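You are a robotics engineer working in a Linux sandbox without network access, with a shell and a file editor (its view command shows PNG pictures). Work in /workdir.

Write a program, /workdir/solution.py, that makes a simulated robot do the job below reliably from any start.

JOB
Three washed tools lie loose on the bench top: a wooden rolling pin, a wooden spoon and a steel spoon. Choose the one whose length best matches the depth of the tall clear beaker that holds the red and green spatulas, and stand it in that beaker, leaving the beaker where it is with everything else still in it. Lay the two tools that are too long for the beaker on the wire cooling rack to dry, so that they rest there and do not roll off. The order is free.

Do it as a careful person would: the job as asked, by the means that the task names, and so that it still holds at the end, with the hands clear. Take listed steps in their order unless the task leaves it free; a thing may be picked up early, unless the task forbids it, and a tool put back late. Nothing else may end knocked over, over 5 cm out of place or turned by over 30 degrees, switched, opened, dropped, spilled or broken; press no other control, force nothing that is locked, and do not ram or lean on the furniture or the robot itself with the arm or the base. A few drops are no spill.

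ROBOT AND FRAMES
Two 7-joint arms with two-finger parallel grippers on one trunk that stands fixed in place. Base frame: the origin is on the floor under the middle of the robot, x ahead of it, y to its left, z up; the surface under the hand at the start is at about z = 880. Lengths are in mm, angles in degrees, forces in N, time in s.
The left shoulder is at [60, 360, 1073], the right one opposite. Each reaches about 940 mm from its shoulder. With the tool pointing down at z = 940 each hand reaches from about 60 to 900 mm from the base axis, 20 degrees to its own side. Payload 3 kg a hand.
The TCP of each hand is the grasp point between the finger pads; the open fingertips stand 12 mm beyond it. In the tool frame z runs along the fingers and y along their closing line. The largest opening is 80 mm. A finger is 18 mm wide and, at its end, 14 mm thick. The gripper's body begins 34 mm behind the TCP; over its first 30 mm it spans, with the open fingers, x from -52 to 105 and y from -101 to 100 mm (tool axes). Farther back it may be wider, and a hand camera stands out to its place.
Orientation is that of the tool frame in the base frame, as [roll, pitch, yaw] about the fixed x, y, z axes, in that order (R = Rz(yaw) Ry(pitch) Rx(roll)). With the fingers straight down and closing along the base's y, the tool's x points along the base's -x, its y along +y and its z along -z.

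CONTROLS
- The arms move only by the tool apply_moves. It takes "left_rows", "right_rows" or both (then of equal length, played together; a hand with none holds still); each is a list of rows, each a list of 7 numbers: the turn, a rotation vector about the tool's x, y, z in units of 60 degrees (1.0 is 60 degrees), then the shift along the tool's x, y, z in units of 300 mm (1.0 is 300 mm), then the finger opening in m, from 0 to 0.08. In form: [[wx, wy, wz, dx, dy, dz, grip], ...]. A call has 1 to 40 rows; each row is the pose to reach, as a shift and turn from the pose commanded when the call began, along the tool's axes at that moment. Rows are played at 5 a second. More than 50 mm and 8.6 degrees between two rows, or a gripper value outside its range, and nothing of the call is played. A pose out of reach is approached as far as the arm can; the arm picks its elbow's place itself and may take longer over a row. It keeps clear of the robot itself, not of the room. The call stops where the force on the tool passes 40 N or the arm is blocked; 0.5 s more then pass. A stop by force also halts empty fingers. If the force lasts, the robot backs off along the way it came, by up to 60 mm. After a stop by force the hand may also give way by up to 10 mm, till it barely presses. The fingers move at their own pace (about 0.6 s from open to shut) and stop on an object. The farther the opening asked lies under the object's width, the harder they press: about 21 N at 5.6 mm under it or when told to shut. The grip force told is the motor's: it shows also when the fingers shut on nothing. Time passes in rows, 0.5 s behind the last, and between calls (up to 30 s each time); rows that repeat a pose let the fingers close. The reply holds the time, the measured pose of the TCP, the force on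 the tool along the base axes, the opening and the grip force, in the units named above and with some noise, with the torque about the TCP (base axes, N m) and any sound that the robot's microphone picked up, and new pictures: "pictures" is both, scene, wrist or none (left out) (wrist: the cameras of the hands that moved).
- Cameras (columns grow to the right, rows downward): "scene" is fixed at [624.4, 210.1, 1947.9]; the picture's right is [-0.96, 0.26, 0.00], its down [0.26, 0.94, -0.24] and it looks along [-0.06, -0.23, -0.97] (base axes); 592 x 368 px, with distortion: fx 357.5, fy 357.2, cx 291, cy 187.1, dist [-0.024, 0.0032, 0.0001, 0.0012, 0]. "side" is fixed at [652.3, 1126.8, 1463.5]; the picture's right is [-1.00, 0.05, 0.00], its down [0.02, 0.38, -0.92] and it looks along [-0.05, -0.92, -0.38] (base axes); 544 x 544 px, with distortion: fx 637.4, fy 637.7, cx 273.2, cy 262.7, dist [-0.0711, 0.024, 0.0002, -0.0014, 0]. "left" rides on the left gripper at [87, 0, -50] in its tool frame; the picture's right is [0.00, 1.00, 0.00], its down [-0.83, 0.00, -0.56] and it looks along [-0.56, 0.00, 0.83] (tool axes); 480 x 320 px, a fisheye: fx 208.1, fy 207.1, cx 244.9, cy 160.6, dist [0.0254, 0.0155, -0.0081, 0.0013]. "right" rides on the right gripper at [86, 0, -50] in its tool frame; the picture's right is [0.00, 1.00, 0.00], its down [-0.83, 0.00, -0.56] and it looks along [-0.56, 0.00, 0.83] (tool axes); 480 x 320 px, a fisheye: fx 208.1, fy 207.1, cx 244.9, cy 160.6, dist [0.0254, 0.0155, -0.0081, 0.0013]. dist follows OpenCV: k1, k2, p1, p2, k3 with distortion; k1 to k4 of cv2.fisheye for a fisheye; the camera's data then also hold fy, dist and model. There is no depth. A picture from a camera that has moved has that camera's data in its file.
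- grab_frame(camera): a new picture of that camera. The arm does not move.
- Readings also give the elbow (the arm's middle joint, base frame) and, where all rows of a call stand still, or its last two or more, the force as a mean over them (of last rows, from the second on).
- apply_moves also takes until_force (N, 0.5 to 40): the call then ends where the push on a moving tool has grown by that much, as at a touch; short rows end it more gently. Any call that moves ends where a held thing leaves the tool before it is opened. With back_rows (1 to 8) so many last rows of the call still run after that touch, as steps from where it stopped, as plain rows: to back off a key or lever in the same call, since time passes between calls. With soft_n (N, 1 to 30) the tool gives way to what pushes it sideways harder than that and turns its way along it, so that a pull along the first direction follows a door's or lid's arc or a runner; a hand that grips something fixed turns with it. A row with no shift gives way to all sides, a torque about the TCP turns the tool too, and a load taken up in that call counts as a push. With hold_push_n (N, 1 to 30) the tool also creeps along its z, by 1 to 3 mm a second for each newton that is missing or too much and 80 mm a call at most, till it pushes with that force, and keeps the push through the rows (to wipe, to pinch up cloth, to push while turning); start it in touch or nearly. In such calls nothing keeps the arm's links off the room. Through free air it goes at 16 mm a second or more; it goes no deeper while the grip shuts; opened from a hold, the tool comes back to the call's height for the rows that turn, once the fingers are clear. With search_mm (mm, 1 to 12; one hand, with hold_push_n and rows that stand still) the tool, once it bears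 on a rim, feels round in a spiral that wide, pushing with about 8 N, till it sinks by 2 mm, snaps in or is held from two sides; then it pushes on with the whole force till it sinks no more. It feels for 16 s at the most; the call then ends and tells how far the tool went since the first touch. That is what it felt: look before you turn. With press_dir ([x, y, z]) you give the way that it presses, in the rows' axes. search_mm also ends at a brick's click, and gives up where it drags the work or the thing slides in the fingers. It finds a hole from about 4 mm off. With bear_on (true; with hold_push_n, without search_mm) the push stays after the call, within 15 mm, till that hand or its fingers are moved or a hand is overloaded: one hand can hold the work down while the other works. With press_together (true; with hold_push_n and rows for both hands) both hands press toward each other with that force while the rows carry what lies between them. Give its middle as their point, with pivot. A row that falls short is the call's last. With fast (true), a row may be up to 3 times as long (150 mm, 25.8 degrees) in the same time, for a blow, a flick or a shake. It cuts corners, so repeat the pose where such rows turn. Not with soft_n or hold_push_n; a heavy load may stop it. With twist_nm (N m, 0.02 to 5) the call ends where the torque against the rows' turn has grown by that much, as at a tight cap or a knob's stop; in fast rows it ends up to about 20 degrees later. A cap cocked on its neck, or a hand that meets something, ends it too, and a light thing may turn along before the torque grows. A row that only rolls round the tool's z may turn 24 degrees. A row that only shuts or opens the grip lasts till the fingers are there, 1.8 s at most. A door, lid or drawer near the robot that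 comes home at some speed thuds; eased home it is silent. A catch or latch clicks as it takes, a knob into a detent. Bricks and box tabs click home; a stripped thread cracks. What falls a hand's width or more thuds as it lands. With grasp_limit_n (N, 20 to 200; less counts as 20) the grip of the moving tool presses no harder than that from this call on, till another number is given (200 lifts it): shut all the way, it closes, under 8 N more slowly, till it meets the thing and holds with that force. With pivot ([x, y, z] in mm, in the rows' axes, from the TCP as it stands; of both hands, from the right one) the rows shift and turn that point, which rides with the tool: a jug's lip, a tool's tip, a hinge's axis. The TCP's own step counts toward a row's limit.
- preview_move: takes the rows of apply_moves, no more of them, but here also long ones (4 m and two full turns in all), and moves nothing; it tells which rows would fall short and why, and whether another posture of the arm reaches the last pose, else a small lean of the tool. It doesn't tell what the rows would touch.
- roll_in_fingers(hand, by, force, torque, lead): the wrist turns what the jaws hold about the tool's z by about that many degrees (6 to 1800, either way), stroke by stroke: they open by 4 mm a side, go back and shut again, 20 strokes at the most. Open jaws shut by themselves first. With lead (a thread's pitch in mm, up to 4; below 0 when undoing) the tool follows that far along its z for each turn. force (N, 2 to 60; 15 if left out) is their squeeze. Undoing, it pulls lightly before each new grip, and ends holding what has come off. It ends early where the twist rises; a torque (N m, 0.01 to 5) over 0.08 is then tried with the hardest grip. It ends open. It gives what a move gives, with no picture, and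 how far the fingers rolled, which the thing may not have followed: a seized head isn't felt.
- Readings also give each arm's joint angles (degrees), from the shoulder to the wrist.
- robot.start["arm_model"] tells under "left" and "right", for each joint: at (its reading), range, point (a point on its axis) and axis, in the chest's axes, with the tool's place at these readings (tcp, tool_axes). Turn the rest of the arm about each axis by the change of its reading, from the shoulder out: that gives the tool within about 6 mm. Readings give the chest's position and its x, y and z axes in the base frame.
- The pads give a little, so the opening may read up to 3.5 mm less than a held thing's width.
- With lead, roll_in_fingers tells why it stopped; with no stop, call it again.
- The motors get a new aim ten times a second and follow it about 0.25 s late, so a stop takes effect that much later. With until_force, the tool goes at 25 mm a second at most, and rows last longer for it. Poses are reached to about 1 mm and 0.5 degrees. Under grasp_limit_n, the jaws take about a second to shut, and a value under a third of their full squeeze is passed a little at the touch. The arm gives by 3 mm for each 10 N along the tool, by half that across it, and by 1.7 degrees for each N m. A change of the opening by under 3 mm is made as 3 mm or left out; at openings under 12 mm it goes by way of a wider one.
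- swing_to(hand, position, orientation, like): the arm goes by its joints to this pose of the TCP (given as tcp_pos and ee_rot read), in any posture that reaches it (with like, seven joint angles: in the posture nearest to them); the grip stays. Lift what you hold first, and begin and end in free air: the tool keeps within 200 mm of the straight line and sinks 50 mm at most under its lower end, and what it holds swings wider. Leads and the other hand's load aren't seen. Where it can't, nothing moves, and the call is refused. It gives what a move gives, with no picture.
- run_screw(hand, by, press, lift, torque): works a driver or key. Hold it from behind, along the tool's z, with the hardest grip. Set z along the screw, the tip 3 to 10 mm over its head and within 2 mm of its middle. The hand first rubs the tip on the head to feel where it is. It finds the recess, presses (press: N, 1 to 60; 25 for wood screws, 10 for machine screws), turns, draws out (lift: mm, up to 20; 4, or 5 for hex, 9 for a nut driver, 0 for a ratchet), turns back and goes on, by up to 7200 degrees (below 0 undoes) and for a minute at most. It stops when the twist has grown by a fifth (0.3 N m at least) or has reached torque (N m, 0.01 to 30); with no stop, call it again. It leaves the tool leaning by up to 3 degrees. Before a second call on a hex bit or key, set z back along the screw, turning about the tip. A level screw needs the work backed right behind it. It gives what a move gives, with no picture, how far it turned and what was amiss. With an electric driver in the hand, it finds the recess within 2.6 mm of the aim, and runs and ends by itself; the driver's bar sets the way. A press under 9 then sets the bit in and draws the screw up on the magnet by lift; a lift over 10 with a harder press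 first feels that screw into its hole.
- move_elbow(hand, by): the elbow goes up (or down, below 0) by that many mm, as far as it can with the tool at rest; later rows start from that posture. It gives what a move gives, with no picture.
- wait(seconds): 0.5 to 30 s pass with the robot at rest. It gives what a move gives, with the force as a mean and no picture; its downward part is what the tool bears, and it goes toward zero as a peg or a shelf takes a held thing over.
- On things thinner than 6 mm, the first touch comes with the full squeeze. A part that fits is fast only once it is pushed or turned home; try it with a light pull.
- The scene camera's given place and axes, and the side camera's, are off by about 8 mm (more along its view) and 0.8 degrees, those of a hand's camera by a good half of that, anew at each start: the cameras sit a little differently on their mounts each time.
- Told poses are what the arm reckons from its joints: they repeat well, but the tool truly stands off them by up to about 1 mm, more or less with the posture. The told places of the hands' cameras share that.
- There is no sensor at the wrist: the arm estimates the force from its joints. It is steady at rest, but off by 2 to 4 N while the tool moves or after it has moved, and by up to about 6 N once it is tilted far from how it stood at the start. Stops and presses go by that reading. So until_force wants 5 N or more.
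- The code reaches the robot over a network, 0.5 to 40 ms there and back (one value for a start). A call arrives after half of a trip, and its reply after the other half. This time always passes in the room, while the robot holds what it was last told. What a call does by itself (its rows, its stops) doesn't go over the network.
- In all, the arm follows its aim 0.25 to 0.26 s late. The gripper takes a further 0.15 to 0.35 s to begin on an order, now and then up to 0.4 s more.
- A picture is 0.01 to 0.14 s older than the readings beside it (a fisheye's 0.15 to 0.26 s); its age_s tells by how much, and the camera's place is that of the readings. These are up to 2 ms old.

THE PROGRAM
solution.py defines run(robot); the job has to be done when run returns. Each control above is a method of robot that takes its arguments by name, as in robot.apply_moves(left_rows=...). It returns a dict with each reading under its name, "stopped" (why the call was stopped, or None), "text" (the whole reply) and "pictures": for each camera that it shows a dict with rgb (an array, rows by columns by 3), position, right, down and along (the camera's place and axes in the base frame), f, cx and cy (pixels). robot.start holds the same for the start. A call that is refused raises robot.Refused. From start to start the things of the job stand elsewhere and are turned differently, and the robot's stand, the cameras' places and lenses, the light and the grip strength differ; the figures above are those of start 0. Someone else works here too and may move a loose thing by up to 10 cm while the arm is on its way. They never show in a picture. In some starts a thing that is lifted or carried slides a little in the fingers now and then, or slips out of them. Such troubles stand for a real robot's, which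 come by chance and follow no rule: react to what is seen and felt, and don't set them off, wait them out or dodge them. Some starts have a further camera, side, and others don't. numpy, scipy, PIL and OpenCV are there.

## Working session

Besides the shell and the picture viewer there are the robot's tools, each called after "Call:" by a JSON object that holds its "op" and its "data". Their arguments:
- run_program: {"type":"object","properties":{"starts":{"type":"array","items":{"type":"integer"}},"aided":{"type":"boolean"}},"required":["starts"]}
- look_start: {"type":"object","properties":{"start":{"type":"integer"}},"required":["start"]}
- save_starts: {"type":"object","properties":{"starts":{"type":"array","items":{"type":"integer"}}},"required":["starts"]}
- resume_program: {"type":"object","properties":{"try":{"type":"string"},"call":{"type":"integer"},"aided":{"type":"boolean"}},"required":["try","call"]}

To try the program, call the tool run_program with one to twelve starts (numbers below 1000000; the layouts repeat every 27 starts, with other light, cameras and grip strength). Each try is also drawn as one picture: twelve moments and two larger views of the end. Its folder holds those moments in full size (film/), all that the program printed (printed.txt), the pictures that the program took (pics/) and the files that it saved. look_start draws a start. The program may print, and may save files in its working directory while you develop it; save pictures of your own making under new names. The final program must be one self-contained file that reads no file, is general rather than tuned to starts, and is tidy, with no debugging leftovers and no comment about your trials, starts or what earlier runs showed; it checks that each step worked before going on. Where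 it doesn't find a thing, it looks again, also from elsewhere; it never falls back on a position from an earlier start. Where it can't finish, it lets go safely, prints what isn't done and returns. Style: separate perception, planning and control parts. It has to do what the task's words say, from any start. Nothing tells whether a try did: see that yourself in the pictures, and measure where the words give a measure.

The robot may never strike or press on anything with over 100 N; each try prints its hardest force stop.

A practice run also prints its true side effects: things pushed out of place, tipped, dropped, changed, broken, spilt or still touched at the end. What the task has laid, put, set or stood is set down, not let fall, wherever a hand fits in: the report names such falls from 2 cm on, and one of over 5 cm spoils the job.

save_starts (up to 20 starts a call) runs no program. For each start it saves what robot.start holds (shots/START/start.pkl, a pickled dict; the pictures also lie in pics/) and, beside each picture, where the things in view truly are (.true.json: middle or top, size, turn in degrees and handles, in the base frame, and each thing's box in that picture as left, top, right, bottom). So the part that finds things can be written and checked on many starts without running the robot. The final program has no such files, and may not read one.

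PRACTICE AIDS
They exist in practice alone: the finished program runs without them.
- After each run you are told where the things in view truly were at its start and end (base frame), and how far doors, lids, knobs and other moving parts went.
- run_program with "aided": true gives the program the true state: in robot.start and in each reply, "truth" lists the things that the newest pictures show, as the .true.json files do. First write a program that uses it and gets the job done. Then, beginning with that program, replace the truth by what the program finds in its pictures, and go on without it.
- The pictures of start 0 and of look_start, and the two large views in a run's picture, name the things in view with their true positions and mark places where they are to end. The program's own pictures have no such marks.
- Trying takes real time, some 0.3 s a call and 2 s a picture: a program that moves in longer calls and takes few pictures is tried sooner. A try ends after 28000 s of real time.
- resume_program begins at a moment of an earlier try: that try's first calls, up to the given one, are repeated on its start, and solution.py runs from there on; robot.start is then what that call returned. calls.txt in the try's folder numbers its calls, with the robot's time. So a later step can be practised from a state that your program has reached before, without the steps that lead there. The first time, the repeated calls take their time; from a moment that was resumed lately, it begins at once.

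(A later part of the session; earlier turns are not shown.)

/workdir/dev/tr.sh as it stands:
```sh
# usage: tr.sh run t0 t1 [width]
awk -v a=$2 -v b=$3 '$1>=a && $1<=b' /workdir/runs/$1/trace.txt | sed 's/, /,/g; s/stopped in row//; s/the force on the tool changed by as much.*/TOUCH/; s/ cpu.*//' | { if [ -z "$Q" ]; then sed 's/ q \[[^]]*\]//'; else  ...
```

```bash
cd /workdir; for s in 59 23; do echo == $s; grep -E "PEEK|follow| G |set_down" runs/022_start$s/trace.txt | sed 's/ q \[[^]]*\]//; s/, /,/g; s/stopped in row//; s/; the comm.*//' | cut -c1-150 | head -75; done
```

```text
== 59
47.0 G r 0.0 w 6.1
48.3 M follow r [365,-225,898] 7 0 0 e [0,-1,-1] F [0,1,-1] w 6.1 
48.3 PEEK spoon [-5.7,-0.4,-4.8] yaw -1 tilt 0 gf 30.9 w 6.1
50.6 M follow r [365,-220,898] -30 0 0 e [0,1,0] F [0,0,0] w 6.3 
50.6 PEEK spoon [-6.8,0.4,-9.7] yaw 2 tilt 1 gf 31.7 w 6.3
51.6 M set_down r [365,-220,898] -30 0 0 e [0,0,0] F [0,1,0] w 6.3 
52.7 M set_down r [365,-220,880] -30 0 0 e [0,0,19] F [0,-1,-1] w 6.1  3 (right hand): the force on the tool changed by as much as was asked
53.7 M set_down r [365,-220,900] -30 0 0 e [0,0,0] F [0,0,-2] w 6.1 
55.2 G r 22.0 w 22.0
131.9 G r 0.0 w 5.5
148.5 G l 0.0 w 2.5
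150.2 G r 30.0 w 29.6
172.9 G l 14.0 w 13.5
281.3 G r 0.0 w 55.5
284.4 M follow r [574,-498,945] -2 0 -22 e [0,0,1] F [1,1,0] w 0.0  4 (right hand): the held thing left the tool
392.6 G r 0.0 w 10.1
393.8 M follow r [606,-248,898] 90 0 0 e [-1,0,0] F [1,0,-2] w 10.1 
393.8 PEEK wooden spoon [14.7,-0.3,-4.9] yaw -0 tilt 1 gf 31.0 w 10.1
395.2 M follow r [620,-247,898] 90 0 0 e [0,0,0] F [0,0,-1] w 10.1 
395.2 PEEK wooden spoon [15.2,0.3,-5.3] yaw -0 tilt 1 gf 30.7 w 10.1
398.8 M follow r [692,-247,898] 94 0 0 e [0,0,0] F [0,1,0] w 10.1 
398.8 PEEK wooden spoon [15.4,0.4,-5.6] yaw 0 tilt 1 gf 31.3 w 10.1
400.6 M follow r [692,-247,925] 94 0 0 e [0,0,0] F [0,1,-2] w 10.1 
400.6 PEEK wooden spoon [15.1,0.6,-5.7] yaw -1 tilt 1 gf 30.7 w 10.1
405.4 M follow r [793,-247,925] 98 0 0 e [0,1,0] F [0,1,-1] w 10.1 
405.4 PEEK wooden spoon [14.8,-0.1,-5.2] yaw -0 tilt 1 gf 30.9 w 10.1
406.8 M set_down r [793,-247,916] 98 0 0 e [0,0,0] F [1,1,-1] w 10.1 
408.5 M set_down r [793,-247,897] 98 0 0 e [0,0,14] F [1,0,0] w 10.3  6 (right hand): the force on the tool changed by as much as was asked
409.4 M set_down r [793,-247,912] 98 0 0 e [0,0,0] F [1,1,0] w 10.3 
411.1 G r 25.0 w 25.3
== 23
52.5 G r 0.0 w 5.9
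69.0 G l 0.0 w 2.5
70.8 G r 30.0 w 30.0
94.0 G l 14.0 w 14.2
152.6 G r 0.0 w 55.7
154.2 M follow r [314,-298,918] 91 0 22 e [0,-1,-2] F [0,2,-6] w 55.7 
154.2 PEEK rolling pin [2.5,2.1,-5.3] yaw 1 tilt 0 gf 26.0 w 55.7
157.1 M follow r [370,-292,918] 91 0 22 e [-6,-1,3] F [-2,1,0] w 55.1  6 (right hand): the force on the tool changed by as much as was asked
157.1 PEEK rolling pin [1.7,4.7,-12.6] yaw 1 tilt 5 gf 26.0 w 55.1
158.2 M follow r [364,-293,881] 90 0 22 e [0,0,40] F [-2,0,0] w 55.1  3 (right hand): the force on the tool changed by as much as was asked
158.2 PEEK rolling pin [1.7,4.7,-12.6] yaw 1 tilt 5 gf 26.2 w 55.1
160.0 G r 68.0 w 68.0
205.5 G r 0.0 w 55.7
207.1 M follow r [357,-293,918] 89 0 22 e [0,0,-2] F [1,0,-5] w 55.7 
207.1 PEEK rolling pin [2.5,1.8,-5.5] yaw 1 tilt 1 gf 26.0 w 55.7
208.4 M follow r [371,-292,918] 89 0 22 e [1,0,2] F [-1,1,-4] w 55.7 
208.4 PEEK rolling pin [1.8,1.7,-5.0] yaw 1 tilt 1 gf 25.7 w 55.7
210.3 M follow r [371,-292,943] 89 0 22 e [0,1,1] F [0,1,0] w 0.0  4 (right hand): the held thing left the tool
387.5 G r 0.0 w 10.3
388.7 M follow r [449,-77,898] 90 0 0 e [0,0,-1] F [0,0,0] w 10.3 
388.7 PEEK wooden spoon [14.4,0.7,-5.9] yaw -0 tilt 1 gf 26.3 w 10.3
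394.1 M follow r [440,-194,898] 90 0 0 e [-1,0,1] F [0,1,0] w 10.3 
394.1 PEEK wooden spoon [14.9,0.2,-6.0] yaw -0 tilt 1 gf 25.8 w 10.3
398.5 M follow r [529,-194,898] 108 0 0 e [0,0,-1] F [-1,2,0] w 10.3 
398.5 PEEK wooden spoon [14.7,-0.0,-5.4] yaw -1 tilt 2 gf 26.4 w 10.3
400.4 M follow r [529,-194,924] 108 0 0 e [0,0,1] F [-2,1,-1] w 10.3 
400.4 PEEK wooden spoon [14.9,0.7,-6.0] yaw 0 tilt 2 gf 25.5 w 10.3
411.2 M follow r [768,-193,924] 154 0 0 e [0,-1,0] F [0,0,0] w 10.1 
411.2 PEEK wooden spoon [16.1,0.1,-6.9] yaw 1 tilt 5 gf 26.0 w 10.1
412.6 M set_down r [768,-193,916] 154 0 0 e [0,0,0] F [-2,1,1] w 10.1 
414.2 M set_down r [768,-193,897] 154 0 0 e [0,0,16] F [-2,-1,1] w 10.1  5 (right hand): the force on the tool changed by as much as was asked
415.1 M set_down r [768,-193,914] 154 0 0 e [0,0,0] F [-1,0,2] w 10.1 
416.7 G r 25.0 w 25.1
```

View /workdir/runs/022_start59/film.png

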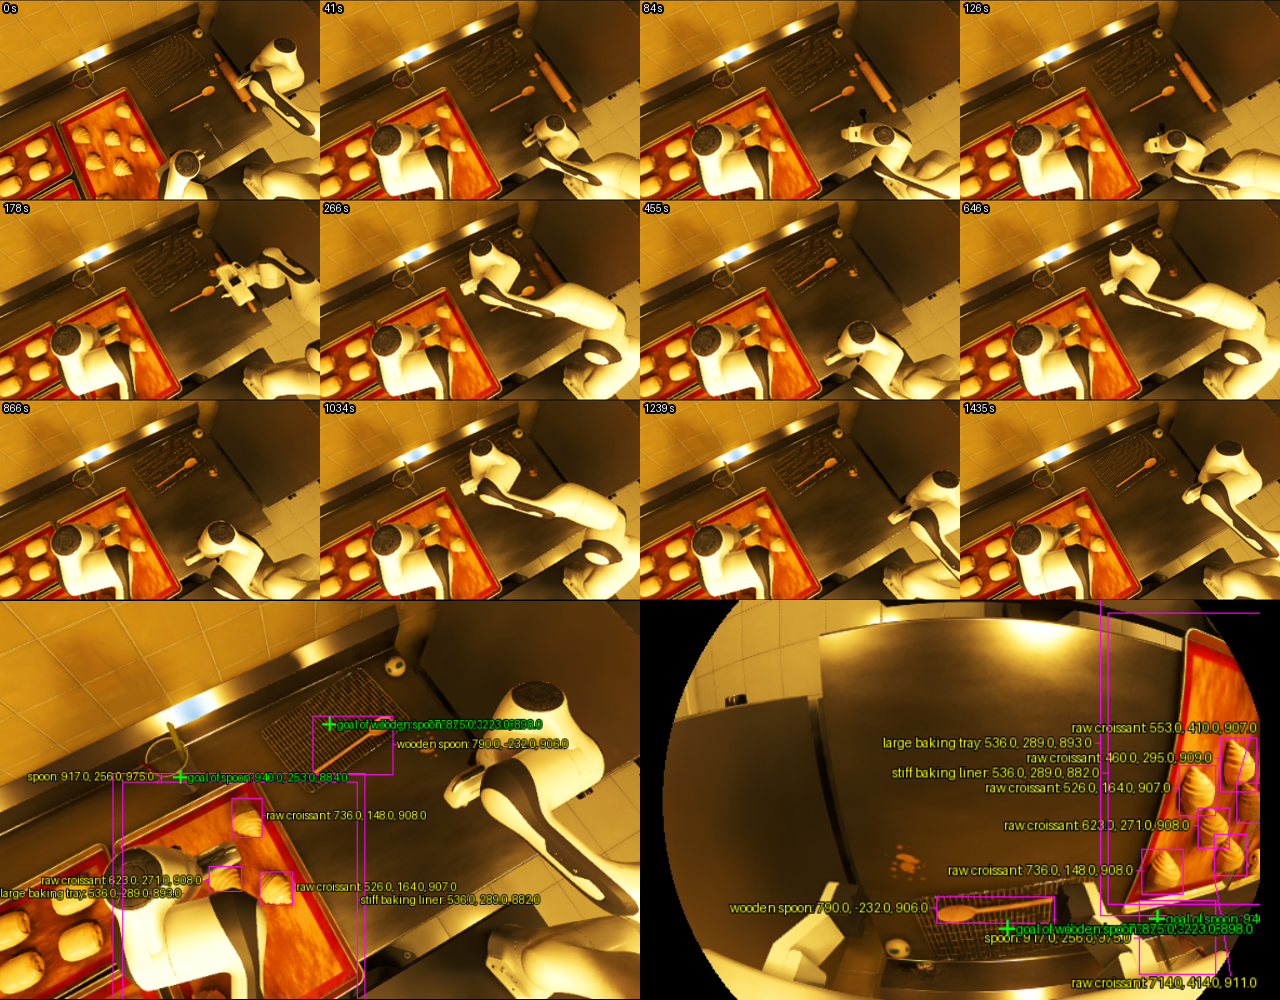

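```bash
cd /workdir; ls; ls src dev; wc -l src/*.py; cat dev/build.sh
```

```text
dev
pics
runs
shots
solution.py
src
start0
trace.txt
dev:
aid.py
base.py
build.sh
cam.py
d_control_old.txt
data.py
drop.py
elb.py
evd.py
evr.py
evs.py
ex1.py
ex2.py
ex3.py
ex4.py
fail.py
fing.py
inhand.py
kin.py
lay.py
lib.py
log.py
mont.py
peek.py
pics.py
rep.py
sub.py
summ.py
tr.sh
trace.py

src:
a_head.py
b1_view.py
b2_bench.py
b3_beaker.py
b4_eyes.py
c_plan.py
d_control.py
  286 src/a_head.py
  250 src/b1_view.py
  247 src/b2_bench.py
  105 src/b3_beaker.py
  130 src/b4_eyes.py
  396 src/c_plan.py
  490 src/d_control.py
 1904 total
cd /workdir; cat src/a_head.py src/b1_view.py src/b2_bench.py src/b3_beaker.py src/b4_eyes.py src/c_plan.py src/d_control.py > solution.py
for x in "$@"; do cat dev/$x.py >> solution.py; done
python3 -c "import ast;ast.parse(open('solution.py').read())"; python3 -m pyflakes solution.py 2>/dev/null | head
```

```bash
cd /workdir; cat src/a_head.py; cat src/c_plan.py
```

```text
"""Stand the washed tool that fits in the tall beaker and lay the two longer ones on the rack.

Lengths are in mm and angles in degrees, in the robot's base frame. The file has four parts:
geometry, perception, planning and control.
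"""
import contextlib
import copy
import itertools
import math
import warnings
from collections import Counter
from dataclasses import dataclass, field, replace
from functools import cached_property

import cv2
import numpy as np
from scipy.spatial.transform import Rotation

# --------------------------------------------------------------------------------------------
# Geometry
# --------------------------------------------------------------------------------------------

UP = np.array([0.0, 0.0, 1.0])
BENCH_Z = 880.0
BENCH_FRONT = 215.0
RACK_HEIGHT = 18.0
RACK_SIZE = (400.0, 260.0)
TRAY_RIM = 20.0
BEAKER_HEIGHT = 172.0
BEAKER_RADIUS = 54.5
RIM_BAND = 9.0
FINGERTIP = 12.0
BOWL = 65.0  # from the steel spoon's middle to that of its bowl
LEFT_SHOULDER = np.array([60.0, 360.0, 1073.0])
RIGHT_SHOULDER = np.array([60.0, -360.0, 1073.0])


def heading(angle):
    """The level unit vector at this angle from the base's x."""
    return np.array([math.cos(math.radians(angle)), math.sin(math.radians(angle)), 0.0])


def bearing(vector):
    return math.degrees(math.atan2(vector[1], vector[0]))


def wrap(angle, period=360.0):
    return (angle + period / 2) % period - period / 2


def level_distance(a, b):
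    return math.hypot(a[0] - b[0], a[1] - b[1])


def at_height(point, z):
    return np.array([point[0], point[1], z], dtype=float)


@dataclass(frozen=True, eq=False)
class Pose:
    """A hand's pose. With no tilt and roll the fingers point down and the camera looks toward az.

    tilt leans the fingers toward az and roll toward az + 90. az is not wrapped, so that it also
    tells which way round the wrist has turned.
    """
    at: np.ndarray
    az: float
    tilt: float = 0.0
    roll: float = 0.0

    @cached_property
    def axes(self):
        turn = Rotation.from_euler("ZXY", [self.az, self.roll, -self.tilt], degrees=True)
        return turn.as_matrix() @ np.diag([-1.0, 1.0, -1.0])

    def moved(self, shift):
        return replace(self, at=self.at + shift)

    def backed(self, distance):
        return self.moved(-distance * self.axes[:, 2])

    def raised_to(self, z):
        return replace(self, at=at_height(self.at, z))

    def toward(self, other, share):
        return Pose(self.at + share * (other.at - self.at),
                    self.az + share * (other.az - self.az),
                    self.tilt + share * (other.tilt - self.tilt),
                    self.roll + share * (other.roll - self.roll))

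    def steps_to(self, other, step, turn):
        """Poses on the straight way to the other, at most a step and a turn apart."""
        swing = math.hypot(abs(other.az - self.az) + abs(other.roll - self.roll),
                           other.tilt - self.tilt)
        count = math.ceil(max(np.linalg.norm(other.at - self.at) / step, swing / turn, 1e-3))
        return [self.toward(other, (k + 1) / count) for k in range(count)]


@dataclass(frozen=True, eq=False)
class Place:
    """How a thing lies: the point under its middle, its long axis and how well it was seen."""
    at: np.ndarray
    yaw: float
    pitch: float = 0.0
    score: float = 0.0

    @cached_property
    def axes(self):
        return Rotation.from_euler("ZY", [self.yaw, -self.pitch], degrees=True).as_matrix()

    def point(self, along=0.0, across=0.0, up=0.0):
        return self.world((along, across, up))

    def local(self, points):
        """Points of the base frame as (along, across, up)."""
        return (np.asarray(points) - self.at) @ self.axes

    def world(self, points):
        return np.asarray(points) @ self.axes.T + self.at


@dataclass(frozen=True, eq=False)
class Tool:
    """A washed tool.

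    Its profile has rows of (place along it, half width, height of that edge); joints are the
    rows at which its handles and its body or bowl meet.
    """
    name: str
    profile: tuple
    joints: tuple
    wooden: bool
    top: float
    grip_places: tuple
    grip_widths: tuple
    opening: float

    @property
    def length(self):
        return self.profile[-1][0] - self.profile[0][0]

    @property
    def period(self):
        """The turn after which it looks the same again."""
        return 180.0 if self.profile[1][0] == -self.profile[-2][0] else 360.0

    @cached_property
    def parts(self):
        cuts = (0, *self.joints, len(self.profile) - 1)
        return [np.array(self.profile[a:b + 1], dtype=float) for a, b in zip(cuts, cuts[1:])]

    def section(self, along):
        """Half width and height at these places along the tool."""
        places, halves, heights = np.array(self.profile, dtype=float).T
        return np.interp(along, places, halves), np.interp(along, places, heights)

    @cached_property
    def underside(self):
        """Points of its outline, at the height of its underside there."""
        along = np.linspace(-self.length / 2, self.length / 2, int(self.length / 14))
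        half, height = self.section(along)
        low = np.maximum(height - np.maximum(half, 4.0), 0.0)
        return np.concatenate([np.column_stack([along, side * half, low]) for side in (-1, 1)])

    def blocks(self, place):
        """Boxes round its stretches as it lies at this place."""
        blocks = []
        for (a, half_a, high_a), (b, half_b, high_b) in zip(self.profile, self.profile[1:]):
            half, middle = max(half_a, half_b), place.point((a + b) / 2)
            top = middle[2] + min(max(high_a, high_b) + half, self.top)
            blocks.append(Block(Place(middle, place.yaw), b - a, 2 * half, top))
        return blocks


ROLLING_PIN = Tool(
    "rolling pin",
    ((-210, 7, 27.5), (-202, 11, 27.5), (-165, 12, 27.5), (-133, 10, 27.5), (-130, 26, 27.5),
     (-120, 27.5, 27.5), (120, 27.5, 27.5), (130, 26, 27.5), (133, 10, 27.5), (165, 12, 27.5),
     (202, 11, 27.5), (210, 7, 27.5)),
    joints=(4, 7), wooden=True, top=55.0, grip_places=(0.0,), grip_widths=(49.0, 60.0),
    opening=80.0)
WOODEN_SPOON = Tool(
    "wooden spoon",
    ((-149.5, 2, 6.5), (-143, 6.2, 6.5), (64, 4.7, 7), (74, 12, 9), (84, 18, 11), (97, 22.5, 12),
     (110, 24, 12), (127, 21.5, 12), (140, 15, 12), (149.5, 5, 12)),
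    joints=(2,), wooden=True, top=16.0, grip_places=(15.0, -15.0, 45.0, -45.0),
    grip_widths=(7.0, 17.0), opening=40.0)
STEEL_SPOON = Tool(
    "steel spoon",
    ((-94.5, 3, 4), (-90, 6, 3.5), (-70, 6, 3), (-50, 5.3, 5), (-30, 4.5, 8), (5, 3.2, 13),
     (29, 3.2, 15), (33, 6, 14), (39, 13, 13), (48, 17.5, 13), (60, 19.5, 13), (74, 17.5, 14),
     (85, 12.5, 15), (92, 6.5, 16), (94.5, 2, 16)),
    joints=(6,), wooden=False, top=18.0, grip_places=(5.5, 17.0, -20.0, -50.0),
    grip_widths=(1.5, 14.0), opening=34.0)
TOOLS = (STEEL_SPOON, ROLLING_PIN, WOODEN_SPOON)


@dataclass(frozen=True, eq=False)
class Beaker:
    """rim is the middle of its mouth; az runs away from the robot, between the two spatulas."""
    rim: np.ndarray
    radius: float
    az: float
    handle_tips: tuple
    score: float

    @property
    def floor_z(self):
        return BENCH_Z + 4.0

    @property
    def depth(self):
        return self.rim[2] - self.floor_z


@dataclass(frozen=True, eq=False)
class Upright:
    """A hanging spoon: its two ends, and the side (+1 left, -1 right) that its hollow faces."""
    top: np.ndarray
    tip: np.ndarray
    facing: int
    score: float


@dataclass(frozen=True, eq=False)
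class Block:
    """An upright box that the hands have to keep out of."""
    place: Place
    length: float
    width: float
    top: float

    def distance(self, points):
        local = self.place.local(points)
        beside = np.abs(local[..., :2]) - (self.length / 2, self.width / 2)
        above = np.asarray(points)[..., 2] - self.top
        return np.maximum(beside.max(axis=-1), above)

    @property
    def corners(self):
        return self.place.world([(a * self.length / 2, b * self.width / 2, 0.0)
                                 for a in (-1, 1) for b in (-1, 1)])


def ground(points, blocks, margin):
    """The height of what lies under points, or within margin of being under them."""
    flat = np.asarray(points) * (1, 1, 0)
    heights = np.full(flat.shape[:-1], BENCH_Z)
    for block in blocks:
        heights = np.where(block.distance(flat) < margin, np.maximum(heights, block.top), heights)
    return heights


@dataclass
class Scene:
    """What is known of the bench."""
    tools: dict = field(default_factory=dict)
    rack: Place = None
    trays: list = field(default_factory=list)
    beaker: Beaker = None

    @property
    def left_edge(self):
        """The y at which the trays end the open bench."""
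        return self.trays[0].corners[::2, 1].mean() if self.trays else 150.0

    @property
    def bearers(self):
        """The raised things that a tool may lie on."""
        return [Block(self.rack, *RACK_SIZE, BENCH_Z + RACK_HEIGHT)] + self.trays[:1]

    def obstacles(self, but):
        """All things but the rack and one tool."""
        blocks = list(self.trays)
        if self.beaker:
            top = max(tip[2] for tip in self.beaker.handle_tips)
            blocks.append(Block(Place(self.beaker.rim, self.beaker.az), 120.0, 150.0, top))
        return blocks + self.other_tools(but)

    def other_tools(self, but):
        return [block for tool, place in self.tools.items() if tool is not but
                for block in tool.blocks(place)]


class Setback(Exception):
    """A step did not work; the job looks round again and goes on from what it sees."""


# --------------------------------------------------------------------------------------------
# Planning
# --------------------------------------------------------------------------------------------

SAFE_GAP = 7.0
HANDOVER_GRIP = 19.0
HANDOVER_TILT = 52.0
BEAKER_TILT = 57.0
WRIST_RANGE = 150.0
GIVING_POSTURE = [12.0, 12.0, 0.0, 124.0, 95.0, 76.0, -135.0]  # elbow up, away from the oven


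def tool_for(beaker):
    """The tool whose length best matches the beaker's depth."""
    return min(TOOLS, key=lambda tool: abs(tool.length - beaker.depth))


def lies_safely(tool, place, rack):
    """Whether the tool lies on the rack, well away from the edges that it could roll off."""
    half, margin = (130.0, 55.0) if tool is ROLLING_PIN else (tool.length / 2, 25.0)
    ends = rack.local([place.point(-half), place.point(half)])[:, :2]
    limits = np.array(RACK_SIZE) / 2
    return bool((np.abs(ends) < limits - 12.0).all()
                and (np.abs(ends.mean(axis=0)) < limits - margin).all())


def rest_poses(scene):
    """Poses of the left hand above the trays, from which it overlooks its side of the bench."""
    return [Pose(np.array([560.0, scene.left_edge + aside, 1270.0]), 0.0, 10.0)
            for aside in (210.0, 330.0, 110.0)]


def parking_pose(scene):
    """The right hand waits high over its own side of the bench."""
    return Pose(np.array([450.0, scene.left_edge - 380.0, 1220.0]), 0.0, -10.0)


def survey_poses(scene):
    """Poses of the right hand that overlook the open bench: two for all of it, then closer ones."""
    return [Pose(np.array([x, scene.left_edge - aside, z]), 0.0, tilt)
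            for x, aside, z, tilt in ((335, 290, 1260, -4), (680, 290, 1230, 2),
                                      (520, 300, 1170, -8), (340, 440, 1180, -6),
                                      (330, 140, 1170, -6), (680, 440, 1160, -4),
                                      (660, 130, 1160, -4))]


def finger_points(pose, opening):
    half = opening / 2
    points = [(x, side * y, z) for side in (-1, 1) for x in (-9, 0, 9)
              for y, z in ((half, FINGERTIP), (half + 14, FINGERTIP), (half + 26, -20))]
    return np.array(points) @ pose.axes.T + pose.at


def body_points(pose):
    """Points on the underside of the gripper's body and of its camera."""
    body = [(x, y, -34) for x in (-32, 0, 32) for y in np.linspace(-101, 101, 11)]
    camera = [(x, y, -38) for x in (-52, 55, 80, 105) for y in (-30, 0, 30)]
    return np.array(body + camera) @ pose.axes.T + pose.at


def hand_points(pose, opening):
    return np.concatenate([finger_points(pose, opening), body_points(pose)])


def clearance(points, blocks):
    return min((block.distance(points).min() for block in blocks), default=math.inf)


def strain(pose):
    """How far the right wrist is outside the ring round its shoulder in which it moves freely."""
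    reach = level_distance(pose.backed(240.0).at, RIGHT_SHOULDER)
    return max(335.0 - reach, reach - 770.0, 0.0)


def in_left_reach(pose):
    """Whether the left arm reaches a pose with its elbow still somewhat bent."""
    x, y, z = (pose.backed(207.0).at - LEFT_SHOULDER) @ pose.axes
    return math.hypot(math.hypot(x, y) - 88.0, z) < 703.0


def within_left_reach(pose, pivot):
    """The pose, turned about the upright through a pivot just as far as the left arm needs."""
    poses = [replace(pose, at=Place(pivot, turn).world(pose.at - pivot), az=pose.az + turn)
             for turn in np.linspace(0.0, bearing(pivot - LEFT_SHOULDER) - pose.az, 21)]
    return next(filter(in_left_reach, poses), poses[-1])


def wrist_turns(yaw, period, at):
    """The right hand's headings along yaw at this place, the most relaxed for its wrist first."""
    relaxed = bearing(at - RIGHT_SHOULDER) + 45.0
    first = relaxed + wrap(yaw - relaxed, period)
    second = first - math.copysign(period, first - relaxed)
    return [az for az in (first, second) if abs(az - relaxed) < WRIST_RANGE]


def cheapest_first(options):
    return [option for _, option in sorted(options, key=lambda pair: pair[0])]


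@dataclass(frozen=True, eq=False)
class Grasp:
    """The right hand's pose on a tool that lies at a place, and the room that the hand has.

    layings_of plans where the tool is laid from this grasp; it is None for a handover.
    """
    tool: Tool
    place: Place
    pose: Pose
    opening: float
    room: float
    layings_of: object

    @property
    def offset(self):
        return self.place.local(self.pose.at)

    @property
    def reversed(self):
        """Whether the tool's bowl is on the camera's side of the fingers."""
        return abs(wrap(self.place.yaw - self.pose.az)) > 90.0

    @property
    def level_tilt(self):
        """The hand's tilt at which the tool is level."""
        return self.pose.tilt + (self.place.pitch if self.reversed else -self.place.pitch)

    @property
    def release_opening(self):
        return min(self.opening, self.tool.grip_widths[1] + 8.0)

    def following(self, place):
        """The same grasp on the tool after a small shift across it."""
        place = replace(place, at=at_height(place.point(place.local(self.place.at)[0]),
                                            self.place.at[2]), pitch=self.place.pitch)
        pose = replace(self.pose, at=place.world(self.offset),
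                       az=self.pose.az + wrap(place.yaw - self.place.yaw))
        return replace(self, place=place, pose=pose)

    def handle_end(self, pose):
        """Where the end of the tool's handle is, with the hand at a pose."""
        end = self.place.point(-self.tool.length / 2, up=self.tool.profile[0][2])
        return pose.at + pose.axes @ self.pose.axes.T @ (end - self.pose.at)

    def laying(self, at, az, roll):
        """The hand's pose that lays the tool level with its middle at a point."""
        return Pose(Place(at, az + 180.0 * self.reversed).world(self.offset), az, self.level_tilt,
                    roll)

    def underside(self, pose):
        """Points under the level tool, with the hand at a pose."""
        return Place(pose.at, pose.az + 180.0 * self.reversed).world(self.tool.underside
                                                                     - self.offset)


def grasps(tool, scene, layings_of, rise=0.0):
    """The right hand's ways to take a tool, the best first.

    The fingers reach as deep as what lies under them allows, less rise. For a handover they hold
    the spoon's neck, with its bowl on the camera's side.
    """
    place = scene.tools[tool]
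    blocks = scene.obstacles(but=tool) + scene.bearers
    blocks = [block for block in blocks if block.distance(at_height(place.at, 0.0)) < 300.0]
    own = tool.blocks(place)
    places = tool.grip_places if layings_of else tool.grip_places[:2]
    turns = wrist_turns(place.yaw + 180.0, 180.0 if layings_of else 360.0, place.at)
    tilts, rolls = (0.0, -10.0, -20.0, 10.0), (0.0,)
    if tool is ROLLING_PIN:
        tilts, rolls = (0.0,), (0.0, 8.0, -8.0, 15.0, -15.0, 22.0, -22.0)
    elif layings_of:
        tilts, rolls = (*tilts, 20.0), (0.0, 8.0, -8.0, 15.0, -15.0)
    options = []
    for (i, along), (j, az), tilt, roll, narrowing in itertools.product(
            enumerate(places), enumerate(turns), tilts, rolls, (0.0, 11.0)):
        opening = tool.opening - narrowing
        pitch = place.pitch * math.cos(math.radians(az - place.yaw))
        spot = place.point(along, up=tool.section(along)[1] + rise)
        pose = Pose(spot, az, tilt + pitch, roll).backed(-1.0)
        fingers = finger_points(pose, opening)
        floor = ground(fingers, scene.bearers, 3.0)
        short = max((floor + 1.5 - fingers[:, 2]).max() / -pose.axes[2, 2], 0.0)
        if short > 13.0:
            continue
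        pose = pose.backed(short)
        if clearance(body_points(pose), own) < 3.0:
            continue
        points = hand_points(pose, opening)
        room = min(clearance(points, [block for block in blocks if block.top > floor.max()]),
                   body_points(pose)[:, 2].min() - floor.max())
        cost = (i + j + abs(roll) / 5 + abs(tilt) / 6 + narrowing / 6 + short / 2
                + strain(pose) / 4 + 5 * max(0.0, SAFE_GAP - room))
        options.append((cost, Grasp(tool, place, pose, opening, room, layings_of)))
    return cheapest_first(options)


def varied(options):
    """The grasps without those that are much like a better one."""
    kinds = {}
    for grasp in options:
        pose = grasp.pose
        kinds.setdefault((round(pose.az), round(pose.tilt / 10), round(pose.roll / 15)), grasp)
    return list(kinds.values())


def is_cramped(tool, scene):
    """Whether the hand has little room at the tool, so that another had better go first."""
    options = grasps(tool, scene, rack_layings)
    return not options or options[0].room < SAFE_GAP


def approach_pose(grasp):
    return grasp.pose.backed(150.0 if grasp.tool.wooden else 120.0)


def inspection_poses(grasp):
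    """Poses above a grasp from which the hand's camera has the tool before it, the best first."""
    pose, spare = grasp.pose, grasp.tool.length / 2 - 150.0
    above = at_height(pose.at, approach_pose(grasp).at[2])
    return [Pose(above - max(spare + back, 0.0) * heading(pose.az), pose.az, tilt)
            for back, tilt in ((-20.0, -12.0), (40.0, 0.0))] + [approach_pose(grasp)]


def hover_pose(grasp):
    """The last pose before the fingers go down; the end of the tool's body is still in view."""
    back = 50.0 if grasp.tool is ROLLING_PIN else 0.0
    pose = grasp.pose.backed(grasp.tool.top + 24.0)
    return replace(pose, at=pose.at - back * heading(pose.az), tilt=pose.tilt - back / 8)


def layings(grasp, spots, scene):
    """The right hand's poses that lay its tool on spots, given as (cost, middle, yaw, period)."""
    blocks = scene.obstacles(but=grasp.tool)
    rolls = (0.0, 7.0, -7.0, 14.0, -14.0, 20.0, -20.0)
    options = []
    for cost, middle, yaw, period in spots:
        for k, az in enumerate(wrist_turns(yaw, period, middle)):
            gap = clearance(grasp.underside(grasp.laying(middle, az, 0.0)) * (1, 1, 0), blocks)
            for roll in rolls if gap > 6.0 else ():
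                pose = grasp.laying(middle, az, roll)
                points = hand_points(pose, grasp.release_opening)
                depth = middle[2] - points[:, 2].min()
                room = clearance(points, blocks)
                if room > 3.0 and depth < 1.0:
                    options.append((cost + abs(az - grasp.pose.az) / 90 + k / 2 + strain(pose) / 6
                                    + abs(roll - grasp.pose.roll) / 14 + abs(roll) / 14
                                    + max(0.0, 14.0 - room) + max(0.0, 25.0 - gap) / 2, pose))
    return cheapest_first(options)


def rack_layings(grasp, scene):
    """The pin goes down the rack's middle, far from its edges, and the spoon beside it."""
    rack = scene.rack
    near = math.copysign(1.0, heading(rack.yaw + 90) @ (RIGHT_SHOULDER - rack.at))
    if grasp.tool is ROLLING_PIN:
        lanes, shifts = (-12, 5, -30, 22, -48, 40), (0, -20, 20, -40, 40)
    else:
        lanes, shifts = (78, 90, 62, -78, -90, -62, 30, -30), (0, -22, 22)
    spots = [(2 * i + j, rack.point(shift, near * lane, RACK_HEIGHT), rack.yaw, 180.0)
             for (i, lane), (j, shift) in itertools.product(enumerate(lanes), enumerate(shifts))]
    return layings(grasp, spots, scene)


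def free_spots(scene, but):
    """Points of the open bench, each with the room round it, the roomiest first."""
    spots = np.array([(x, scene.left_edge - aside, 0.0)
                      for x in range(360, 641, 40) for aside in range(120, 441, 40)])
    blocks = scene.obstacles(but) + scene.bearers
    gaps = np.min([block.distance(spots) for block in blocks], axis=0)
    return [(at_height(spots[k], BENCH_Z), gaps[k]) for k in np.argsort(-gaps)]


def bench_layings(grasp, scene):
    """Poses that lay a spoon on the open bench, so that it can be taken for a handover next."""
    return layings(grasp, [(k / 2, spot, bearing(spot - RIGHT_SHOULDER) + 45.0 + turn
                            + 180.0 * (not grasp.reversed), 360.0)
                           for k, (spot, _) in enumerate(free_spots(scene, grasp.tool)[:3])
                           for turn in (0.0, 45.0, -45.0, 80.0, -80.0)], scene)


def left_layings(tool, scene):
    """Poses of the left hand that lay the tool that hangs from it on the open bench.

    On the way down its tip meets the bench first, and it turns level between the fingers.
    """
    blocks, options = scene.obstacles(but=tool) + scene.bearers, []
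    for (spot, _), az in itertools.product(free_spots(scene, tool), (0.0, -40.0, 40.0, -80.0)):
        place = Place(spot, az + 180.0)
        pose = Pose(place.point(HANDOVER_GRIP - tool.length / 2, up=16.0), az, -8.0)
        room = clearance(place.world(tool.underside), blocks)
        if (clearance(hand_points(pose, 30.0), blocks) > SAFE_GAP
                and in_left_reach(pose.raised_to(BENCH_Z + 310.0))):
            options.append((-room, pose))
    return cheapest_first(options)


def carry_routes(grasp, start, goal, scene):
    """Ways for a level tool from the start to just above the goal, the best first.

    They keep the tool close over whatever is under it, so that it cannot fall far, and turn it
    where its ends stay over the bench.
    """
    blocks = scene.obstacles(but=grasp.tool) + scene.bearers
    known = np.concatenate([grasp.underside(start), grasp.underside(goal),
                            scene.bearers[0].corners])[:, :2]
    low = np.minimum(known.min(axis=0), (220.0, scene.left_edge - 520.0)) - 10.0
    far = known[:, 0].max() + 10.0
    start = replace(start, tilt=grasp.level_tilt)
    vias = [start.at] + [np.array([x, scene.left_edge - aside, start.at[2]])
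                         for x in (440.0, 530.0, 620.0) for aside in (220.0, 310.0, 400.0)]
    options = []
    for via, on_the_spot in itertools.product(vias, (False, True)):
        corners = [start, replace(start, at=via)] + [replace(goal, at=via)] * on_the_spot + [goal]
        legs = [[a] + a.steps_to(b, 15.0, 5.0) for a, b in zip(corners, corners[1:])]
        route, cost = [], 0.0
        for leg in legs:
            points = np.array([np.concatenate([grasp.underside(pose), body_points(pose)])
                               for pose in leg])
            floor = ground(points, blocks, 22.0)
            lifts = (floor + np.where(floor > BENCH_Z, 14.0, 5.0) - points[..., 2]).max(axis=1)
            heights = lifts + [pose.at[2] for pose in leg]
            route += staircase(leg, heights)
            outside = np.maximum((low - points[..., :2]).max(axis=(1, 2)),
                                 points[..., 0].max(axis=1) - far).clip(0.0)
            drops = (heights - grasp.offset[2] - BENCH_Z) / 20
            cost += (1.0 + drops ** 2 + outside + [strain(pose) / 20 for pose in leg])[1:].sum()
        options.append((cost, distinct(route)))
    return cheapest_first(options)


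def staircase(poses, heights):
    """The corners of a way along poses that is level or upright, and never under their heights."""
    corners, level = [], -math.inf
    for a, b, need in zip(poses, poses[1:], np.maximum(heights[:-1], heights[1:])):
        if level - 12.0 < need <= level + 2.0:
            corners.pop()
        else:
            level = need
            corners.append(a.raised_to(level))
        corners.append(b.raised_to(level))
    return corners


def distinct(poses):
    kept = poses[:1]
    for pose in poses[1:]:
        if len(kept[-1].steps_to(pose, 2.0, 1.0)) > 1:
            kept.append(pose)
    return kept


def giving_pose(grasp, scene):
    """The right hand holds the spoon upright over the open bench, its handle up."""
    at = np.array([520.0, scene.left_edge - 240.0, BENCH_Z + 200.0])
    return Pose(at, 90.0, 90.0 + grasp.level_tilt)


def taking_pose(top):
    """The left hand's fingers lie on the flat sides of a handle that ends at top."""
    return Pose(top - HANDOVER_GRIP * UP, 0.0, HANDOVER_TILT)


def beaker_views(beaker):
    """Poses of the left hand that show the rim and both spatulas: two high and two low ones."""
    def pose(turn, back, up, tilt):
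        at = beaker.rim - back * heading(beaker.az + turn) + up * UP
        return within_left_reach(Pose(at, beaker.az + turn, tilt), beaker.rim)

    return [pose(-32, 170, 150, 45), pose(0, 140, 165, 42), pose(0, 125, 50, 55),
            pose(-25, 120, 45, 57)]


def beaker_path(beaker, hang, facing=-1, roll=0.0, aside=0.0):
    """Poses of the left hand that lower a spoon, whose tip is hang below the TCP, into the beaker.

    The spoon goes down beside the middle, where the scraper stands, with its back to that. The
    hand stays on the robot's side, so that its body passes the spatulas' handles and the rim.
    """
    def pose(back, beside, z, tilt):
        at = Place(at_height(beaker.rim, z), beaker.az).point(-back, facing * beside)
        lead = hang * math.sin(math.radians(BEAKER_TILT + tilt - HANDOVER_TILT))
        return within_left_reach(Pose(at, beaker.az, BEAKER_TILT + tilt, roll),
                                 at + lead * heading(beaker.az))

    rim_z = beaker.rim[2]
    return (pose(44.0, 10.0 + aside, rim_z + hang + 28.0, 6.0),
            pose(36.0, 10.0 + aside, rim_z + hang - 42.0, 3.0),
            pose(25.0, 7.0 + aside / 2, rim_z + 58.0, 0.0),
            pose(23.0, 3.5, max(beaker.floor_z + hang + 1.0, rim_z + 4.0), 0.0))


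def righting_roll(upright, az, hang):
    """The left hand's roll that gives a hanging spoon's tip its usual place beside the handle."""
    aside = (upright.tip - upright.top) @ heading(az + 90)
    return float(np.clip(math.degrees((12.0 * upright.facing - aside) / hang), -6.0, 6.0))
```

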